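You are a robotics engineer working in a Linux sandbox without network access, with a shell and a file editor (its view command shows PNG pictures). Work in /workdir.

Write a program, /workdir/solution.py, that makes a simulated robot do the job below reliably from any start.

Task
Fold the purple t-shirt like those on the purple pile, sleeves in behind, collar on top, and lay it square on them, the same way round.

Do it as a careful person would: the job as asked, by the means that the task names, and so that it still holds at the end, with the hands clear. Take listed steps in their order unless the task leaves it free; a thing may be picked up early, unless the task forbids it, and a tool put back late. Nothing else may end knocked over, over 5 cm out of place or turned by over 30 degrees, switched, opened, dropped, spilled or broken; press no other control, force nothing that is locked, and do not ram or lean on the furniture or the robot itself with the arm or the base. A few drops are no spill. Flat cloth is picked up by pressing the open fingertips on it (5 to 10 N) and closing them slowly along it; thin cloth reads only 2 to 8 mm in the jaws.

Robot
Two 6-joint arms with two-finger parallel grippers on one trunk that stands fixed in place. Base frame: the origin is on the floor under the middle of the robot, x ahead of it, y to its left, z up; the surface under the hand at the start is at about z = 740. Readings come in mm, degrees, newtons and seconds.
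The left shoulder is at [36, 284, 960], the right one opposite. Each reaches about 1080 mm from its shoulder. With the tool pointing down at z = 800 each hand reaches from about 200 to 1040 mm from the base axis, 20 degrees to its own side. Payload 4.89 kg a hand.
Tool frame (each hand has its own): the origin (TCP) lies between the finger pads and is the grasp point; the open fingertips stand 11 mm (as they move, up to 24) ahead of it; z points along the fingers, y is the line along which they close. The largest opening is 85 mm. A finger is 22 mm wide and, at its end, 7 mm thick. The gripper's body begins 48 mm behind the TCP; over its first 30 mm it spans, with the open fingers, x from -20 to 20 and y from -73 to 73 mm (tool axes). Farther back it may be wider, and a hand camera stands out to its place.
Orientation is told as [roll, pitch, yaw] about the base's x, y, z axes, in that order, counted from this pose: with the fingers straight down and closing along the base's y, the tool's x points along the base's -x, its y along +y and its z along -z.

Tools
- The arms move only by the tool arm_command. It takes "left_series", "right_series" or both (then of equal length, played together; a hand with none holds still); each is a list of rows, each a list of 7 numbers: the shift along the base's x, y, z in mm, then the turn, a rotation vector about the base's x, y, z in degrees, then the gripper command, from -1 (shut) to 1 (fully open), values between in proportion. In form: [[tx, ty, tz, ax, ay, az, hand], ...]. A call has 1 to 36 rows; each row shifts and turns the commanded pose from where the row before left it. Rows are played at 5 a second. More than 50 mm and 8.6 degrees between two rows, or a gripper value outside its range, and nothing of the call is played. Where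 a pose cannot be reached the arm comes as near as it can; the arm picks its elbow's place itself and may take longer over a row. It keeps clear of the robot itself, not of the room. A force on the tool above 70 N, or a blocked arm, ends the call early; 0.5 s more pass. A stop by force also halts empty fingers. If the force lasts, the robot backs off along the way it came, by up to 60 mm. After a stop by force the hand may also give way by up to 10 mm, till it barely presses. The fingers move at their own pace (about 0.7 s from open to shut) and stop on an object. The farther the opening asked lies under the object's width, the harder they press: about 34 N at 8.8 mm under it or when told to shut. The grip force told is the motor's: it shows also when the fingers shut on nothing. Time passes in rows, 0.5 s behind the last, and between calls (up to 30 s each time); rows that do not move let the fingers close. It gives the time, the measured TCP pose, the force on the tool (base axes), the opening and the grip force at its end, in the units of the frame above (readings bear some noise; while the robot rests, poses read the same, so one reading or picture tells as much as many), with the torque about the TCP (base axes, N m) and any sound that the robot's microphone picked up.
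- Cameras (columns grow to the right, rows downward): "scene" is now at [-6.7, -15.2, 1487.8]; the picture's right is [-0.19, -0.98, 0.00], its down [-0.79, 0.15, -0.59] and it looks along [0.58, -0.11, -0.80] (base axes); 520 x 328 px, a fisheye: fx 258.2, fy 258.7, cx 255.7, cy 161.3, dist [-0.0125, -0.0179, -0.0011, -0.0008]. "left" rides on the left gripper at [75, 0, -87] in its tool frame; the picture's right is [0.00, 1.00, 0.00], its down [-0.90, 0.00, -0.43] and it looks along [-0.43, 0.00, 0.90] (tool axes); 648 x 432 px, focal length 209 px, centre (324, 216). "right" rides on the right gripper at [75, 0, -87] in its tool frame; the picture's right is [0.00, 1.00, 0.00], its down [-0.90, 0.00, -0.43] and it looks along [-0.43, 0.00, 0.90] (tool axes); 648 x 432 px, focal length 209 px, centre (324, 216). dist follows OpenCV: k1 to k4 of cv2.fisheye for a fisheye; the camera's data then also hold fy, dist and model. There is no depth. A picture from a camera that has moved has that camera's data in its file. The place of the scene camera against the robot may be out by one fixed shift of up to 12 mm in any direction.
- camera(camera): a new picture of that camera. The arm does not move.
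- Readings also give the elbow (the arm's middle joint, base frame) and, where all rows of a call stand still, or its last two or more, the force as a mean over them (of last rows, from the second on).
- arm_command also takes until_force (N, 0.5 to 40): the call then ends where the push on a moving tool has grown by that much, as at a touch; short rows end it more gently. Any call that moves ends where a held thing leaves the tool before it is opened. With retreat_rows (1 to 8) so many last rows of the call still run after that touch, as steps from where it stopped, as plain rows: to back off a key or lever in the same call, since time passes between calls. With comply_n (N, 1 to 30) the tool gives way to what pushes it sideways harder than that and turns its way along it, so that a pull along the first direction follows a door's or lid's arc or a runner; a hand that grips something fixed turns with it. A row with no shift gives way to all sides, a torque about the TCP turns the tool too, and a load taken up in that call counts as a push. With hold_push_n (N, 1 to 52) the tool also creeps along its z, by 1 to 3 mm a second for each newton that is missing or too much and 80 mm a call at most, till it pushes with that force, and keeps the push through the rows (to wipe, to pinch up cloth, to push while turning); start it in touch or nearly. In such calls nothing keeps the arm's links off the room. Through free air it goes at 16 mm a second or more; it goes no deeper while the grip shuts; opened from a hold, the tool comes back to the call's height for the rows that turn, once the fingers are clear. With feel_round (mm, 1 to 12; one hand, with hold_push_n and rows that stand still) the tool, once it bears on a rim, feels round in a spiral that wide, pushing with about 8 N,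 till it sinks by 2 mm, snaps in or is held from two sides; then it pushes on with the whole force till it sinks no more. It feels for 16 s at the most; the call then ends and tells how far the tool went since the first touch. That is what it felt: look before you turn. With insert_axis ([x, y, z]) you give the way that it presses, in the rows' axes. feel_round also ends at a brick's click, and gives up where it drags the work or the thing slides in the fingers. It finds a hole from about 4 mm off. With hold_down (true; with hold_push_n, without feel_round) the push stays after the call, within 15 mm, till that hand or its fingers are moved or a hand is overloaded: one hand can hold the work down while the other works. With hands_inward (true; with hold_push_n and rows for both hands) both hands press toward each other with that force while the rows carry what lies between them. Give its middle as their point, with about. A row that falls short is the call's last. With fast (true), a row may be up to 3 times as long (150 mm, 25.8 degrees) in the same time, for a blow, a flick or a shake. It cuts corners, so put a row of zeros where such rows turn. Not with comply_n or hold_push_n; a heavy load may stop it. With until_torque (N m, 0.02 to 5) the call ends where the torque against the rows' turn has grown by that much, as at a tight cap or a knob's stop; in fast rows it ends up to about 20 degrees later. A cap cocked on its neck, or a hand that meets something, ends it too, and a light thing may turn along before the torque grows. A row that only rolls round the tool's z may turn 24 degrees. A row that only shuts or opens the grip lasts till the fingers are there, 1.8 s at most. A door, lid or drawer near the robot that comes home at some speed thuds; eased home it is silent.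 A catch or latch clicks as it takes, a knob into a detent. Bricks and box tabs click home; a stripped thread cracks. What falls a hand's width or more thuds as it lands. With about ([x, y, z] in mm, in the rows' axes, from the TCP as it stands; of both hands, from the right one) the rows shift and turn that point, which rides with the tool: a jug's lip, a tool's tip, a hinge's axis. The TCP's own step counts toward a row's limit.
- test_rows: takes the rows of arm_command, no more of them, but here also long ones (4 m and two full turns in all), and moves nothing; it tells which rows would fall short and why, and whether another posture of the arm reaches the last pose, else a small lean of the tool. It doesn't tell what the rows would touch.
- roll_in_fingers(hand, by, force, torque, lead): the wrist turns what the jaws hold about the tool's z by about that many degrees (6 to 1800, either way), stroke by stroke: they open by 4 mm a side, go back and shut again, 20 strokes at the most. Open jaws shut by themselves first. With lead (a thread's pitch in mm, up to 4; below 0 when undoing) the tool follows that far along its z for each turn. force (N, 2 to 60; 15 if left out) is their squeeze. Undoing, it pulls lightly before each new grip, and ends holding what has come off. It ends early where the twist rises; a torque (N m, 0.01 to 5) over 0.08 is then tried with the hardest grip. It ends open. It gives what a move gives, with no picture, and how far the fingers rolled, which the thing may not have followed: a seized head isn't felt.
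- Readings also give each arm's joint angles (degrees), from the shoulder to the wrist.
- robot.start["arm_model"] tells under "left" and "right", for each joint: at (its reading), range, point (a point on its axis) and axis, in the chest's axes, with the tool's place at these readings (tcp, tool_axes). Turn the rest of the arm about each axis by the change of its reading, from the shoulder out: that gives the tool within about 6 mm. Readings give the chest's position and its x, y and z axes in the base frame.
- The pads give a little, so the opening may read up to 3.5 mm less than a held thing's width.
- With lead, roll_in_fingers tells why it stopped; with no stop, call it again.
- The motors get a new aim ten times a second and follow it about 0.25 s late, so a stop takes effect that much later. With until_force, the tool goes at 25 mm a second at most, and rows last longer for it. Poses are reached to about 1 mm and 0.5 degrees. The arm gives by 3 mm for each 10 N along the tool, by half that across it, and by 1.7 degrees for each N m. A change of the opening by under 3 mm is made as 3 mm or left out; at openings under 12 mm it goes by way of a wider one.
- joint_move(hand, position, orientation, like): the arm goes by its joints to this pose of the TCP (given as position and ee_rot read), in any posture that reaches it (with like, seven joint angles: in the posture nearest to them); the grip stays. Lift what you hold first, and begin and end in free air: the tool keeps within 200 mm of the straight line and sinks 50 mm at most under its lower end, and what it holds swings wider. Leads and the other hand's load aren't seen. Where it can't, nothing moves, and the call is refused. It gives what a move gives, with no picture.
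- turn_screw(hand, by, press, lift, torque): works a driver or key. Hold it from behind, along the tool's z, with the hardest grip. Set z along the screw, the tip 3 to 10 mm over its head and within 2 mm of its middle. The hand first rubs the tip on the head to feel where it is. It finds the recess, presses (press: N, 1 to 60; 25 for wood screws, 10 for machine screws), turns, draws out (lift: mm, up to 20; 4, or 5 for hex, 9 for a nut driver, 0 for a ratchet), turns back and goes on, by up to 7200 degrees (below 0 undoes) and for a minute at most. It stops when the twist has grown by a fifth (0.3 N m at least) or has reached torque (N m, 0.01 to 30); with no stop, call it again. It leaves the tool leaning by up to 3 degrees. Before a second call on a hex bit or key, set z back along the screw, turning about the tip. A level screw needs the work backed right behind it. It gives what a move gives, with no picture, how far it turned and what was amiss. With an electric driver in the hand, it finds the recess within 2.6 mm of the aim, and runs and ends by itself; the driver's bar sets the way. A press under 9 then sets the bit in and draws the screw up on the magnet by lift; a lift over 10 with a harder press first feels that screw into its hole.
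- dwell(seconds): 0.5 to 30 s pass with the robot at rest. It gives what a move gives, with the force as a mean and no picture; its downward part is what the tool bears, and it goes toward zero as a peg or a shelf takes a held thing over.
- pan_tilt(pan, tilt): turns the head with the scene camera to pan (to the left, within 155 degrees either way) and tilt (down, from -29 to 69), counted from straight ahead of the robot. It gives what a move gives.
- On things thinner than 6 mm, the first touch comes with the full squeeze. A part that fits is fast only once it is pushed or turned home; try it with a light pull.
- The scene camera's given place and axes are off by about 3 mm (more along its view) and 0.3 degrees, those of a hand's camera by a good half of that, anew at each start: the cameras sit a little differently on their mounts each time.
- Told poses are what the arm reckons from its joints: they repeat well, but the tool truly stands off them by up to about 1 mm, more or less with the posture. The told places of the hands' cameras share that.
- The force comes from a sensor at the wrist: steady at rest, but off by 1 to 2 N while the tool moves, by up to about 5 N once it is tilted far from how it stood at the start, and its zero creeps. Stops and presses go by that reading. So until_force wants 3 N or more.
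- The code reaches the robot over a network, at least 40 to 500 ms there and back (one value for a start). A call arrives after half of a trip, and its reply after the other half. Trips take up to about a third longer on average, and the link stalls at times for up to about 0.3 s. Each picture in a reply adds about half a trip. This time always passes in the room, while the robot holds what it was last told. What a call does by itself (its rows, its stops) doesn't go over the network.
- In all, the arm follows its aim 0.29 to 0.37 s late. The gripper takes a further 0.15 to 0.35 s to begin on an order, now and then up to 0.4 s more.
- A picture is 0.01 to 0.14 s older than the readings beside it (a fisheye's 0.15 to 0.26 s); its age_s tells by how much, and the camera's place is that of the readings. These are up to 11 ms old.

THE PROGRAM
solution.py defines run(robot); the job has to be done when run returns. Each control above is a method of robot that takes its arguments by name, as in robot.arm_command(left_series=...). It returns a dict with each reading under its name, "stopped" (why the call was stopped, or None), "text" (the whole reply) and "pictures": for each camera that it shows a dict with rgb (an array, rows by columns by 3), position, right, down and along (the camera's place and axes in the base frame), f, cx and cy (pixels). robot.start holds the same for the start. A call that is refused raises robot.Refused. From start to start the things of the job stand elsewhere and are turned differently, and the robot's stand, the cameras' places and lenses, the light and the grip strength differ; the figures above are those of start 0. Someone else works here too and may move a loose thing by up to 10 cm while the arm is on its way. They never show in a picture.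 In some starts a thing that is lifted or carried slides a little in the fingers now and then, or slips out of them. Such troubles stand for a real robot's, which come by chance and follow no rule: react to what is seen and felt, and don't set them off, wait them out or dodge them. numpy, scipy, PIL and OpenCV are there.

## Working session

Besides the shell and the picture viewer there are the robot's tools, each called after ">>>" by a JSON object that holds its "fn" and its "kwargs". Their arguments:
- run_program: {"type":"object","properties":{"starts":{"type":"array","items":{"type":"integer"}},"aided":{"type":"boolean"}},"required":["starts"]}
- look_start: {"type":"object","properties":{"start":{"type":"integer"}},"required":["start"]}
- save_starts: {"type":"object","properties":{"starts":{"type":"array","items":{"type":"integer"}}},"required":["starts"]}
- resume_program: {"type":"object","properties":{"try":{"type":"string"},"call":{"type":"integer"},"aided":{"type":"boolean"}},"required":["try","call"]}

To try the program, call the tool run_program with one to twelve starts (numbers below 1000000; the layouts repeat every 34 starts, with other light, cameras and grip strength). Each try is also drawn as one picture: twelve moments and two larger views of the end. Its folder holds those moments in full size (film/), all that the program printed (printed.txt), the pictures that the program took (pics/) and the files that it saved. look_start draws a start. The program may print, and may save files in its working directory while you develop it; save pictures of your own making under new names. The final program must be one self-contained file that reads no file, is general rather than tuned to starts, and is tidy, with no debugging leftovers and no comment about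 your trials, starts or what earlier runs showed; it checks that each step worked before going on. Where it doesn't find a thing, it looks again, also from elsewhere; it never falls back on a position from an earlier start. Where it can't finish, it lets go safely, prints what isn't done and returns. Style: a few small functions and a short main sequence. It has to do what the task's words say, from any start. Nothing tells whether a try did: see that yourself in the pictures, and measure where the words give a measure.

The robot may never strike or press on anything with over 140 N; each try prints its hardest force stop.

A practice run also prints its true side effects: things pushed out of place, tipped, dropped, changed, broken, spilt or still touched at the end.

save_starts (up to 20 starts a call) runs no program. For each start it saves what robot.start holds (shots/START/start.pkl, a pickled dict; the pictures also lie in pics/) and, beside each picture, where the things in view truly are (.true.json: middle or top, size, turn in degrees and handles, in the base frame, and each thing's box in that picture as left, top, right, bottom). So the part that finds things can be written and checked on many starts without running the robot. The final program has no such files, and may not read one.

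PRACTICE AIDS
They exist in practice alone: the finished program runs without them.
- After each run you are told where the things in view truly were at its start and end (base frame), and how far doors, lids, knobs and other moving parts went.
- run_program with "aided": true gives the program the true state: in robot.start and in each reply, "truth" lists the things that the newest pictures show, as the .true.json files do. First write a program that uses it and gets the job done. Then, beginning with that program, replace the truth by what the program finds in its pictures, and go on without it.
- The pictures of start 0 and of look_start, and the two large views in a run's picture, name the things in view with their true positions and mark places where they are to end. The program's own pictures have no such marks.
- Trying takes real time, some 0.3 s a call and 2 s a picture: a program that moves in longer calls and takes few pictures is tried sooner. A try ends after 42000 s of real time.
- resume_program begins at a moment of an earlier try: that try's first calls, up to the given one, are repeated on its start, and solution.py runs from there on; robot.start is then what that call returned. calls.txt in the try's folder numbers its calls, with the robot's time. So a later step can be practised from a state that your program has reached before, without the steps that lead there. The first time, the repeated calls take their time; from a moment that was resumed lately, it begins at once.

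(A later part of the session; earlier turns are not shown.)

```bash
cd /workdir; cat src/a_head.py src/b_see.py src/d_arms.py src/e_plan.py
```

```text
"""Spread out the crumpled t-shirt, fold it like those on the pile and lay it on them."""
import itertools
from collections import namedtuple

import cv2
import numpy as np
from scipy import ndimage, optimize
from scipy.spatial.transform import Rotation

HANDS = ("left", "right")
TABLE_Z = 740.0


class Trouble(Exception):
    """A step has failed in a way that the step itself cannot mend."""


# ---------------------------------------------------------------- plane geometry

def unit(v):
    return np.asarray(v, float) / (np.linalg.norm(v) + 1e-9)


def along(degrees):
    return np.array([np.cos(np.radians(degrees)), np.sin(np.radians(degrees))])


def bearing(v):
    return np.degrees(np.arctan2(v[1], v[0]))


def across(v):
    return np.array([-v[1], v[0]])


def wrap(degrees, period=360.0):
    return (degrees + period / 2) % period - period / 2


class Box(namedtuple("Box", "centre heading length width")):
    """A rectangle in the plane. Its own coordinates run along the heading and to the left of it."""

    def axes(self):
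        return np.array([along(self.heading), along(self.heading + 90)])

    def place(self, own):
        return self.centre + np.asarray(own, float) @ self.axes()

    def own(self, points):
        return (np.asarray(points, float)[..., :2] - self.centre) @ self.axes().T

    def outside(self, points):
        """Signed distance of points from the outline, negative within."""
        over = np.abs(self.own(points)) - (self.length / 2, self.width / 2)
        return np.linalg.norm(np.maximum(over, 0), axis=-1) + np.minimum(over.max(-1), 0)

    def corners(self):
        return self.place(np.array([[1, 1], [1, -1], [-1, -1], [-1, 1]]) * (self.length / 2, self.width / 2))


def box_round(points):
    """The smallest rectangle round the points, headed along its longer side."""
    centre, (a, b), angle = cv2.minAreaRect(np.asarray(points, np.float32))
    return Box(np.array(centre), angle + (0 if a >= b else 90), max(a, b), min(a, b))


# ---------------------------------------------------------------- pictures

def project(picture, points):
    """Pixels of base-frame points; those out of view land far outside the picture."""
    axes = np.array([picture["right"], picture["down"], picture["along"]], np.float32)
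    x, y, z = np.moveaxis((points - np.asarray(picture["position"], np.float32)) @ axes.T, -1, 0)
    if picture.get("model") == "fisheye":
        radius = np.hypot(x, y) + 1e-6
        angle = np.arctan2(radius, z)
        scale = angle * np.polyval([*picture["dist"][::-1], 1.0], angle ** 2) / radius
        scale = np.where(angle < 1.0, scale, 1e4)
    else:
        scale = np.where(z > 1, 1 / np.maximum(z, 1), 1e4)
    u = picture["cx"] + picture["f"] * x * scale
    v = picture["cy"] + picture.get("fy", picture["f"]) * y * scale
    return np.stack([u - 0.5, v - 0.5], -1).astype(np.float32)


def colours(rgb):
    """Redness, yellowness and brightness as logarithms; the first two hardly change with the light."""
    red, green, blue = np.moveaxis(np.log(rgb.astype(np.float32) + 6), -1, 0)
    return red - green, green - blue, green


def is_purple(rgb):
    redness, yellowness, _ = colours(rgb)
    return (yellowness < -0.13) & (redness > 0.03) & (rgb[..., 2] > 22)


def disc(radius):
    size = 2 * max(1, round(radius)) + 1
    return cv2.getStructuringElement(cv2.MORPH_ELLIPSE, (size, size))


def morph(mask, operation, radius):
    return cv2.morphologyEx(mask.astype(np.uint8), operation, disc(radius)) > 0


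def blobs(mask, least):
    """The connected parts of a mask that have at least so many pixels, the largest first."""
    count, labels, stats, _ = cv2.connectedComponentsWithStats(mask.astype(np.uint8))
    order = sorted(range(1, count), key=lambda i: -stats[i, cv2.CC_STAT_AREA])
    return [labels == i for i in order if stats[i, cv2.CC_STAT_AREA] >= least]


class Grid:
    """A level patch of the base frame as an image: columns run along x, rows along y."""

    def __init__(self, centre, half_size, step):
        self.step = step
        self.origin = np.asarray(centre, float) - half_size
        ticks = np.arange(0, 2 * half_size, step, dtype=np.float32)
        self.points = np.stack(np.meshgrid(ticks, ticks), -1) + self.origin.astype(np.float32)

    def view(self, picture, height):
        """The picture as it falls on the patch at that height; what is out of view is black."""
        level = np.full(self.points.shape[:2] + (1,), height, np.float32)
        pixels = project(picture, np.concatenate([self.points, level], -1))
        return cv2.remap(np.ascontiguousarray(picture["rgb"]), pixels, None, cv2.INTER_LINEAR)

    def pixels(self, points):
        return (np.asarray(points) - self.origin) / self.step

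    def outline(self, mask):
        contours, _ = cv2.findContours(mask.astype(np.uint8), cv2.RETR_EXTERNAL, cv2.CHAIN_APPROX_NONE)
        return max(contours, key=len)[:, 0] * self.step + self.origin

    def area(self, mask):
        return mask.sum() * self.step ** 2


def cloth_masks(rgb, step):
    """All the purple cloth in a top view, and the pale print on it."""
    purple = morph(is_purple(rgb), cv2.MORPH_OPEN, 1)
    if not purple.any():
        return purple, purple
    _, yellowness, brightness = colours(rgb)
    near = morph(purple, cv2.MORPH_DILATE, 30 / step)
    wood = np.median(yellowness[near & ~purple])
    pale = (yellowness < 0.5 * wood) & (brightness > np.median(brightness[purple]) + 0.3)
    pale = morph(pale & ~purple & morph(purple, cv2.MORPH_CLOSE, 30 / step), cv2.MORPH_OPEN, 1)
    return morph(purple | pale, cv2.MORPH_CLOSE, 1), pale


def find_table(pictures):
    """The table top: the rectangle round all that has the colour of the wood beside the shirts."""
    grid = Grid((900, 100), 1300, 6.0)
    top = np.zeros(grid.points.shape[:2], bool)
    for picture in pictures:
        rgb = cv2.GaussianBlur(grid.view(picture, TABLE_Z), (0, 0), 0.8)
        cloth = morph(is_purple(rgb), cv2.MORPH_OPEN, 3) & (np.linalg.norm(grid.points, axis=-1) < 1200)
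        beside = morph(cloth, cv2.MORPH_DILATE, 12) & ~morph(cloth, cv2.MORPH_DILATE, 4) & (rgb[..., 0] > 30)
        if beside.sum() < 200:
            continue
        redness, yellowness, _ = colours(rgb)
        red, yellow = np.median(redness[beside]), np.median(yellowness[beside])
        wood = (np.abs(redness - red) < 0.09) & (np.abs(yellowness - yellow) < 0.3 * yellow)
        wood = morph(wood, cv2.MORPH_OPEN, 4)
        top |= sum((part for part in blobs(wood, 300) if (part & beside).any()), cloth)
    parts = blobs(morph(top, cv2.MORPH_CLOSE, 4), 3000)
    if not parts:
        return None
    rough = box_round(grid.outline(morph(parts[0], cv2.MORPH_OPEN, 8)))
    ends = []
    for own in rough.own(grid.points[parts[0]]).T:
        counts, edges = np.histogram(own, np.arange(own.min(), own.max() + 12, 12))
        full = np.flatnonzero(counts > 0.45 * np.percentile(counts, 70))
        ends.append((edges[full[0]], edges[full[-1] + 1]))
    return Box(rough.place(np.mean(ends, 1)), rough.heading, *np.ptp(ends, axis=1))


# ---------------------------------------------------------------- the arms

SIDE = {"left": 1, "right": -1}
BASE = {hand: np.array([60.0, 420.0 * side]) for hand, side in SIDE.items()}
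FINGERTIP = 22.0
ARM_SPAN = 803.0
UPRIGHT_REACH = 895.0
FULL_REACH = 1035.0


class Pose(namedtuple("Pose", "point yaw lean opening")):
    """Where the fingertips are, the hand's turn, the way it leans (degrees along x and y), the jaws' opening."""

    def rotation(self):
        return (Rotation.from_rotvec([self.lean[1], -self.lean[0], 0], degrees=True)
                * Rotation.from_euler("z", self.yaw, degrees=True))

    def pointing(self):
        angle = np.radians(np.linalg.norm(self.lean))
        return np.append(unit(self.lean) * np.sin(angle), -np.cos(angle))

    def tcp(self):
        return self.point - FINGERTIP * self.pointing()

    def blend(self, other, part):
        return Pose(*(a + (b - a) * part for a, b in zip(self[:3], other[:3])), other.opening)

    def raised(self, height):
        return self._replace(point=self.point + (0, 0, height))


def arm_heading(hand, point):
    """The direction of the upright plane in which the arm lies when its wrist is over the point."""
    offset = point[:2] - BASE[hand]
    return bearing(offset) + SIDE[hand] * np.degrees(np.arcsin(134 / max(np.linalg.norm(offset), 140)))


def in_reach(hand, pose):
    pointing = pose.pointing()
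    wrist = pose.point - (242 + FINGERTIP) * pointing
    outward = along(arm_heading(hand, wrist))
    wrist = wrist - 100 * unit(np.cross(pointing, np.append(across(outward), 0)))
    return np.hypot((wrist[:2] - BASE[hand]) @ outward, wrist[2] - 960) <= ARM_SPAN


def reaching(hand, spot, height, yaw, opening=0.0, toward=None):
    """The pose at that height over the table, leaning outward no more than the arm needs."""
    point = np.append(spot, TABLE_Z + height)
    heading = arm_heading(hand, point)
    toward = along(heading if toward is None else toward)
    yaw = heading + np.clip(yaw - heading, -160, 160)
    for lean in np.arange(0, np.interp(height, [0, 150], [40, 70]), 2.0):
        pose = Pose(point, yaw, lean * toward, opening)
        if in_reach(hand, pose):
            break
    return pose


def pinching(hand, spot, closing, opening):
    """The pose with both fingertips on the table, closing along the given line as far as reach allows."""
    heading = arm_heading(hand, spot)
    freedom = np.interp(np.linalg.norm(spot - BASE[hand]), [UPRIGHT_REACH, UPRIGHT_REACH + 5, FULL_REACH], [90, 60, 10])
    yaw = heading + np.clip(wrap(bearing(closing) + 90 - heading, 180), -freedom, freedom)
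    pose = reaching(hand, spot, 0, yaw, opening, toward=yaw)
    return pose.raised(11 * np.sin(np.radians(np.linalg.norm(pose.lean))) - np.interp(opening, [45, 60, 85], [0, 3, 11]))


class Arms:
    """Moves the two hands through poses and keeps track of where they are."""

    def __init__(self, robot):
        self.robot = robot
        self.pose = {}
        for hand in HANDS:
            opening = robot.start[hand + "_opening"]
            self.pose[hand] = Pose(None, 0.0, None, min(opening, 85.0) if opening > 15 else 0.0)
        self.read(robot.start)

    def read(self, reply):
        self.reply = reply
        for hand, last in self.pose.items():
            rotation = Rotation.from_euler("xyz", reply[hand + "_ee_rot"], degrees=True)
            pointing = rotation.apply([0, 0, -1])
            lean = unit(pointing[:2]) * np.degrees(np.arccos(min(1.0, -pointing[2])))
            upright = Rotation.from_rotvec([lean[1], -lean[0], 0], degrees=True).inv() * rotation
            point = reply[hand + "_position"] + FINGERTIP * pointing
            heading = arm_heading(hand, point)
            yaw = heading + wrap(upright.as_rotvec(degrees=True)[2] - heading)
            self.pose[hand] = Pose(point, yaw, lean, last.opening)

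    def play(self, series, **options):
        """Sends rows for the hands named; tells whether all of them were played."""
        for first in range(0, len(next(iter(series.values()))), 36):
            part = {hand + "_series": np.array(rows[first:first + 36], float).tolist() for hand, rows in series.items()}
            self.read(self.robot.arm_command(**part, **options))
            for hand in series:
                self.pose[hand] = self.pose[hand]._replace(opening=(part[hand + "_series"][-1][6] + 1) * 42.5)
            if self.reply["stopped"]:
                return False
        return True

    def move(self, *stops, step=48.0, **options):
        """Takes the hands through the stops, each a pose for one or both, by at most step mm a row."""
        at = {hand: self.pose[hand] for hand in HANDS if any(hand in stop for stop in stops)}
        series = {hand: [] for hand in at}
        most_turn = 22.0 if options.get("fast") else 7.5
        for stop in stops:
            to = {**at, **stop}
            count = int(max(max(np.linalg.norm(to[h].tcp() - at[h].tcp()) / step,
                                np.hypot(to[h].yaw - at[h].yaw, np.linalg.norm(to[h].lean - at[h].lean)) / most_turn)
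                            for h in at)) + 1
            for hand in at:
                path = [at[hand].blend(to[hand], i / count) for i in range(count + 1)]
                for a, b in itertools.pairwise(path):
                    turn = (b.rotation() * a.rotation().inv()).as_rotvec(degrees=True)
                    series[hand].append([*(b.tcp() - a.tcp()), *turn, b.opening / 42.5 - 1])
            at = to
        return self.play(series, **options)

    def jaws(self, hands, openings, **options):
        """Rows that stand still, one for each opening."""
        return self.play({hand: [[0] * 6 + [opening / 42.5 - 1] for opening in openings] for hand in hands}, **options)

    def to(self, spots, height, turn=0.0):
        """A stop with the hands over these spots, their jaws as they are."""
        return {hand: reaching(hand, spot, height, self.pose[hand].yaw + turn, self.pose[hand].opening)
                for hand, spot in spots.items()}

    def spots(self, hands):
        return {hand: self.pose[hand].point[:2] for hand in hands}

    def picture(self, camera):
        reply = self.robot.camera(camera=camera)
        return reply["pictures"][camera]


# ---------------------------------------------------------------- where to work

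def strain(hand, spots, height=0.0):
    """How awkward it is for the hand to reach the spots: nothing when near, over 10 when it cannot."""
    distance = np.linalg.norm(spots - BASE[hand], axis=-1)
    limit = np.interp(height, [0, 380, 500, 620], [FULL_REACH, FULL_REACH, 1000, 935])
    return ((np.maximum(distance - limit + 160, 0) / 160) ** 2 + np.maximum(distance - limit, 0) / 2
            + np.maximum(330 - distance, 0) / 20)


def off_arm(hand, spot, other):
    """How far the other spot lies to the inner side of the arm that reaches the spot."""
    arm, offset = spot - BASE[hand], other - BASE[hand]
    part = np.clip((arm * offset).sum(-1) / (arm * arm).sum(-1), 0, 1)
    distance = np.linalg.norm(offset - part[..., None] * arm, axis=-1)
    inner = SIDE[hand] * (arm[..., 1] * offset[..., 0] - arm[..., 0] * offset[..., 1]) > 0
    return np.where(inner | (part == 1), distance, -distance)


def pair_strain(left, right, height=0.0):
    """The same for both hands at once, which also have to keep clear of each other's arms."""
    room = np.minimum(off_arm("left", left, right), off_arm("right", right, left))
    return (strain("left", left, height) + strain("right", right, height)
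            + (np.maximum(200 - room, 0) / 80) ** 2 + np.maximum(120 - room, 0) / 3)


def either_way(first, second):
    """The strain of taking one hand along each of two paths, shared out the better way."""
    return np.minimum(sum(pair_strain(a, b) for a, b in zip(first, second)),
                      sum(pair_strain(b, a) for a, b in zip(first, second)))


def either_hand(path):
    return np.minimum(*(sum(strain(hand, spot) for spot in path) for hand in HANDS))


class Bench:
    """The table and the pile on it."""

    def __init__(self, table, pile):
        self.table, self.pile = table, pile
        own = np.mgrid[-table.length / 2:table.length / 2:25, -table.width / 2:table.width / 2:25]
        spots = table.place(own.reshape(2, -1).T)
        self.spots = spots[np.minimum(strain("left", spots), strain("right", spots)) < 30]

    def crowding(self, spots):
        """The cost of cloth lying at the spots: nothing when well on the table and clear of the pile."""
        clear = np.minimum(-self.table.outside(spots) - 10, self.pile.outside(spots) - 10)
        return (np.clip(60 - clear, 0, 60) / 60) ** 2 + np.maximum(-clear, 0) / 10

    def best(self, headings, cost):
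        """The spot and heading of least cost; cost gets a function that places own coordinates there."""
        found = []
        for heading in headings:
            costs = cost(lambda *own: self.spots + np.array(own) @ [along(heading), along(heading + 90)])
            found.append((costs.min(), heading, self.spots[costs.argmin()]))
        least, heading, spot = min(found, key=lambda entry: entry[0])
        return Box(spot, heading, 0, 0), least
```

```bash
cd /workdir; cat dev/e4.py; cat dev/ld.py dev/looks.py dev/mk.py
```

```text
import os, time
class Log:
    def __init__(s,r):
        s.r=r; s.start=r.start; s.Refused=r.Refused; s.t0=time.time(); s.n=0; s.truth=None; s.note(r.start,'start')
    def note(s,o,tag):
        T=[t for t in o.get('truth') or [] if t['name']=='purple t-shirt']
        if T: s.truth=T[0]
        if 'clock' not in o: return o
        f=lambda v:' '.join('%.0f'%x for x in v)
        print('#%d %s t=%.1f real=%.0f'%(s.n,tag,o['clock'],time.time()-s.t0),*['%s(%s|%s|F %s|o %.1f)'%(h[0],f(o[h+'_position']),f(o[h+'_ee_rot']),f(o[h+'_contact_force']),o[h+'_opening']) for h in HANDS],(o['stopped'] or '')[:90],flush=True)
        if T: print('     T',' | '.join(f(c) for c in T[0].get('own_corners',[])),'N',f(T[0].get('neck',[])),'open',T[0].get('lies_open'),'top',T[0].get('top_z'),{k:v for k,v in T[0].items() if k not in('name','own_corners','neck','lies_open','top_z','box','corners','centre')} or '',flush=True)
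        return o
    def __getattr__(s,k):
        def call(**kw):
            s.n+=1
            return s.note(getattr(s.r,k)(**kw),k[:6]+' '+(kw.get('camera') or ''))
        return call

def say(*a): print('==',*a,flush=True)
def pinch(A,V,grasps,thick=4,opening=None,push=7):
    w=opening or V['w']
    P={h:pinching(h,s,c,w) for h,(s,c) in grasps.items()}
    say('pinch',{h:(p.point.round(),round(p.yaw),p.lean.round()) for h,p in P.items()})
    A.move({h:p.raised(90) for h,p in P.items()},{h:p.raised(thick+3) for h,p in P.items()})
    A.jaws(P,[w]*3+[w*(1-(i+1)/V['n']) for i in range(V['n'])],hold_push_n=push,insert_axis=[0,0,-1])
def release(A,hands,up=110):
    A.jaws(hands,[40])
    A.move({h:A.pose[h].raised(up) for h in hands},step=40)
def look(A,c,hands=HANDS):
    A.move({h:reaching(h,np.array([min(c[0],820),c[1]+SIDE[h]*130]),430,-90*SIDE[h],85) for h in hands})
    return [A.picture(h) for h in hands]
def pair(first,second):
    a=sum(pair_strain(p,q) for p,q in zip(first,second)); b=sum(pair_strain(q,p) for p,q in zip(first,second))
    return (('left','right'),a) if a<=b else (('right','left'),b)
def corners(R):
    return np.array(R.truth['own_corners'])[:,:2],np.array(R.truth['neck'])[:2]
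def inward(mask,grid,p,r=45):
    pts=grid.points[mask]; d=np.linalg.norm(pts-p,axis=1); q=pts[d<r]
    return unit(q.mean(0)-p) if len(q)>5 else unit(pts.mean(0)-p)
def shirt_mask(pics,B,c):
    grid=Grid(c,500,2.5); m=np.zeros(grid.points.shape[:2],bool)
    for p in pics: m|=cloth_masks(grid.view(p,TABLE_Z+5),grid.step)[0]
    m&=(B.pile.outside(grid.points)>35)&(B.table.outside(grid.points)<0)
    return blobs(m,50)[0],grid
def corner_grasp(V,p,inw,inset=18):
    return (p+inw*inset, across(inw) if V['dir']=='across' else inw)
def hang(A,B,V,D0,Dmax,H,mid,e):
    sp=A.spots(HANDS); turn=wrap(bearing(e)-bearing(sp['left']-sp['right']))
    at=lambda D:{h:mid+SIDE[h]*e*D/2 for h in HANDS}
    A.move(A.to(sp,130),A.to(at(D0),H,turn))
    A.move(A.to(at(Dmax),H),step=12,until_force=3.5)
    sp=A.spots(HANDS); D=np.linalg.norm(sp['left']-sp['right']); say('width',D)
    if V['shake']:
        A.play({h:[[0,0,z,0,0,0,-1] for z in (-90,0,90,0,-90,0,90)] for h in HANDS},fast=True)
    A.picture('scene')
    return D-8
def lay(A,F,D,L,s,V):
    # F: frame with origin between the hands at the end, heading toward the trailing end; s: side of left hand
    at=lambda a:{h:F.place((a,s*SIDE[h]*D/2)) for h in HANDS}
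    sp=A.spots(HANDS); t=at(0); turn=wrap(bearing(t['left']-t['right'])-bearing(sp['left']-sp['right']))
    A.move(A.to(at(L+20),L+40,turn),A.to(at(L+20),L+40,turn),A.to(at(70),35,turn),A.to(at(0),10,turn),step=V['step'])
    release(A,HANDS)
def lay_cost(B,D,L,s,flat):
    def cost(at):
        c=pair_strain(at(0,s*D/2),at(0,-s*D/2))+pair_strain(at(L+20,s*D/2),at(L+20,-s*D/2),L+40)
        c=c+sum(B.crowding(at(a,b)) for a in (0,L/2,L) for b in (-D/2,0,D/2))
        if not flat: return c+sum(either_way([at(0,b)],[at(L,b/2)]) for b in(-D/2,D/2))*.5
        for k in (1,-1):
            c=c+B.crowding(at(400,k*280))+B.crowding(at(310,k*240))
            hem,slv=[at(10,k*160),at(10,k*50)],[at(370,k*255),at(370,-k*45)]
            c=c+np.minimum(either_way(hem,slv),3+either_hand(hem)+either_hand(slv))
        return c+either_way([at(460,90),at(10,90)],[at(460,-90),at(10,-90)])
    return cost
def arc(A,paths,rise=0.6,end=12):
    hs=list(paths); stops=[]
    for t,k in ((0.12,0.55),(0.3,0.9),(0.5,1),(0.7,0.85),(0.88,0.45),(1,0)):
        st={}
        for h,(p,q) in paths.items():
            r=np.linalg.norm(q-p)/2
            st.update(A.to({h:p+(q-p)*t},max(k*(rise*r+15),0)+end*t))
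        stops.append(st)
    A.move(*stops,step=30)
def run(robot):
    sid=int(os.getcwd().split('start')[-1].split('_')[0]); print(sid,time.ctime())
    k=[0,4,7,11,17,18,21,22,24,26,30,31].index(sid)
    V=dict(w=(45,45,32)[k%3],n=(2,1)[k//6],dir=('across','along')[k%2],shake=(k//2)%2,step=(48,35)[(k//3)%2],two=k%4!=3,half=('top','hem')[(k//2)%2],last=('mid','two','two')[k%3])
    print(V)
    R=Log(robot); A=Arms(R)
    P=[t for t in robot.start['truth'] if t['name'].startswith('folded')]; P=max(P,key=lambda t:t['centre'][2])
    B=Bench(find_table(robot.start['pictures'].values()),Box(np.array(P['centre'][:2]),P['yaw']+90,244,215)); print(B.table,B.pile)
    R.pan_tilt(pan=10,tilt=45)
    C,N=corners(R); a0,b0=np.array([435,20.]),np.array([645,-64.])
    th=bearing(N-C[0])-bearing(b0-a0); HF=Box((C[0]+N)/2,th,0,0); tab=HF.place(np.array([643,-25])-(a0+b0)/2)
    look(A,np.array(R.truth['centre'][:2]))
    A.move({'right':reaching('right',np.array([450,-400.]),400,0,85)})
    pinch(A,V,{'left':(tab,along(th+90))},thick=6,opening=45)
    def cost(at):
        return strain('left',at(-100,0),600)+pair_strain(at(350,0),at(0,0))+sum(B.crowding(at(a,b)) for a in(-100,0,120,240) for b in(-80,80))
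    F,c=B.best(range(60,120,15),cost); say('strip',F,c)
    A.move(A.to(A.spots(['left']),250),A.to({'left':F.place((-100,0))},600))
    A.move(A.to({'left':F.place((350,0))},130))
    A.move({'right':reaching('right',F.place((-60,0)),230,F.heading,V['w'])})
    pic=A.picture('right'); A.picture('scene')
    m,grid=shirt_mask([pic],B,F.centre)
    pts=grid.points[m]; tip=pts[np.argmax(np.linalg.norm(pts-F.place((350,0)),axis=1))]
    say('tip',tip)
    pinch(A,V,{'right':corner_grasp(V,tip,inward(m,grid,tip))})
    F,c=B.best(range(-60,61,15),lay_cost(B,510,320,1,False)); say('lay1',F,c)
    D=hang(A,B,V,440,620,400,F.place((340,0)),along(F.heading+90))
    lay(A,F,D,320,1,V)
    for attempt in range(3):
        pics=look(A,F.place((200,0))); A.picture('scene')
        C,N=corners(R)
        if attempt and R.truth['lies_open']>0.88 and down: break
        if attempt==2: break
        m,grid=shirt_mask(pics,B,F.place((200,0)))
        hs,c=pair([C[0]],[C[1]]); say('hem',hs,c)
        pinch(A,V,{h:corner_grasp(V,p,inward(m,grid,p)) for h,p in zip(hs,C[:2])})
        mid=np.array([600,F.centre[1]])
        D=hang(A,B,V,260,420,530,mid,along(90))
        p=A.picture('scene'); rgb=p['rgb']; pur=morph(is_purple(rgb),cv2.MORPH_OPEN,1)
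        uv=project(p,np.array([[*mid,TABLE_Z+330]],np.float32))[0].astype(int)
        part=min(blobs(pur,300),key=lambda b:np.linalg.norm(np.argwhere(b)[:,::-1]-uv,axis=1).min())
        holes=ndimage.binary_fill_holes(morph(part,cv2.MORPH_CLOSE,4))&~pur&(rgb.mean(2)>1.6*np.median(rgb[part].mean(1)))
        front=holes.sum()>25; say('print pixels',holes.sum())
        s=1 if front else -1
        F,c=B.best([(0 if front else 180)+a for a in range(-75,76,15)],lay_cost(B,D,480,s,True)); say('lay2',F,c)
        lay(A,F,D,480,s,V); down=True
    if R.truth['lies_open']<0.7: return
    hm=(C[0]+C[1])/2; S=Box(hm,bearing(N-hm),0,0); L=np.linalg.norm(N-hm)
    own=S.own(C); say('own',own.round(),L)
    for k2 in (1,-1):
        C,N=corners(R); own=S.own(C)
        hem=own[np.argmax(own[:2,1]*k2)]+(16,-k2*14); slv=own[2+np.argmax(own[2:,1]*k2)]+(-22,-k2*24)
        line=k2*104
        paths=[[S.place(p),S.place((p[0],2*line-p[1]))] for p in (hem,slv)]
        closing=S.axes()[0 if V['dir']=='across' else 1]
        hs,c=pair(*paths); say('side',hs,c,np.round(paths))
        if V['two'] and c<8: jobs=[dict(zip(hs,paths))]
        else: jobs=[{min(HANDS,key=lambda h:sum(strain(h,q) for q in p)):p} for p in paths[::-1]]
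        for job in jobs:
            for h in HANDS:
                if h not in job: A.move({h:reaching(h,BASE[h]+(380,60*SIDE[h]),400,0,85)})
            pinch(A,V,{h:(p[0],closing) for h,p in job.items()})
            arc(A,job); release(A,job)
        look(A,S.place((240,0)))
    top,bot=L-12,14
    a,b=(top,bot+8) if V['half']=='top' else (bot,top-8)
    paths=[[S.place((a,y)),S.place((b,y))] for y in (85,-85)]
    hs,c=pair(*paths); say('half',hs,c)
    job=dict(zip(hs,paths))
    pinch(A,V,{h:(p[0],S.axes()[1 if V['dir']=='across' else 0]) for h,p in job.items()},thick=8,opening=50)
    arc(A,job,end=22); release(A,job)
    pics=look(A,S.place((b+np.sign(a-b)*120,0))); m,grid=shirt_mask(pics,B,S.place((b,0)))
    out=np.sign(b-a); own=S.own(grid.points[m]); edge=out*np.percentile(out*own[:,0],97.5); y0=np.mean(np.percentile(own[:,1],[2,98])); Lp=np.ptp(np.percentile(own[:,0],[1,99]))
    say('packet',edge,y0,Lp,np.ptp(np.percentile(own[:,1],[1,99])))
    # turn that brings the hanging packet's front to face the pile's near end
    facing=S.heading+(0 if out>0 else 180)+(0 if V['half']=='top' else 180)
    turn=wrap(B.pile.heading-facing); say('turn',turn)
    two=V['last']=='two' and abs(turn)<100
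    if two:
        hs,c=pair([S.place((edge,80))],[S.place((edge,-80))]); ys=dict(zip(hs,(80,-80))); land={'left':80,'right':-80}
    else:
        A.move({'left':reaching('left',BASE['left']+(380,60),400,0,85)}); ys={'right':0}; land={'right':0}
    pinch(A,V,{h:(S.place((edge-out*14,y0+y)),S.axes()[0]) for h,y in ys.items()},thick=12,opening=65,push=9)
    if not two and abs(A.pose['right'].yaw+turn-arm_heading('right',B.pile.centre))>160: turn-=np.sign(turn)*360
    at=lambda a:{h:B.pile.place((a,y)) for h,y in land.items()}
    sp=A.spots(ys); back={h:p-out*S.axes()[0]*150 for h,p in sp.items()}
    A.move(A.to(back,200),A.to(back,330),step=35); A.picture('scene')
    A.move(A.to(at(-122),330,turn),step=35); A.picture('scene')
    A.move(A.to(at(-122),41+225),A.to(at(-20),41+170),A.to(at(80),41+60),A.to(at(108),41+12),step=28)
    release(A,ys)
    look(A,B.pile.centre,['right']); A.picture('scene')
    A.move({'right':reaching('right',B.pile.centre,200,0,85)}); A.picture('right')
import json,cv2,numpy as np,sys
sys.path.insert(0,'/workdir/dev')
from lib import *
from mont import mont
def load(f):
    f=f[:-4] if f.endswith('.png') else f
    p=json.load(open(f+'.json'))
    p={k:(np.array(v) if isinstance(v,list) else v) for k,v in p.items()}
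    p['rgb']=cv2.imread(f+'.png')[...,::-1].copy(); return p
def save(f,rgb): cv2.imwrite(f,rgb[...,::-1])
import sys,glob,re,os;sys.path.insert(0,'/workdir/dev')
from ld import *
def looks(run):
    fs=sorted(glob.glob(run+'/pics/*.png')); out=[]
    for a,b in zip(fs,fs[1:]):
        if a.endswith('_left.png') and b.endswith('_right.png') and '000_' not in a: out.append((a,b))
    return out
def merged(a,b,half=350,res=1.6,c=None):
    A,B=load(a),load(b)
    if c is None: c=(A['position'][:2]+B['position'][:2])/2
    va,vb=[topview(p,c[0]-half,c[0]+half,c[1]-half,c[1]+half,res,745) for p in (A,B)]
    v=va.copy(); n=v.shape[1]//2; v[:,n:]=vb[:,n:]; return v
import sys,glob
def source(tail=None):
    s=''.join(open(f).read() for f in sorted(glob.glob('/workdir/src/*.py')))
    return s+(open(tail).read() if tail else '')
def module(tail=None):
    import types
    m=types.ModuleType('sol'); src=source(tail); open('/tmp/sol_cur.py','w').write(src); exec(compile(src,'/tmp/sol_cur.py','exec'),m.__dict__); return m
if __name__=='__main__':
    open('/workdir/solution.py','w').write(source(sys.argv[1] if len(sys.argv)>1 else None))
```

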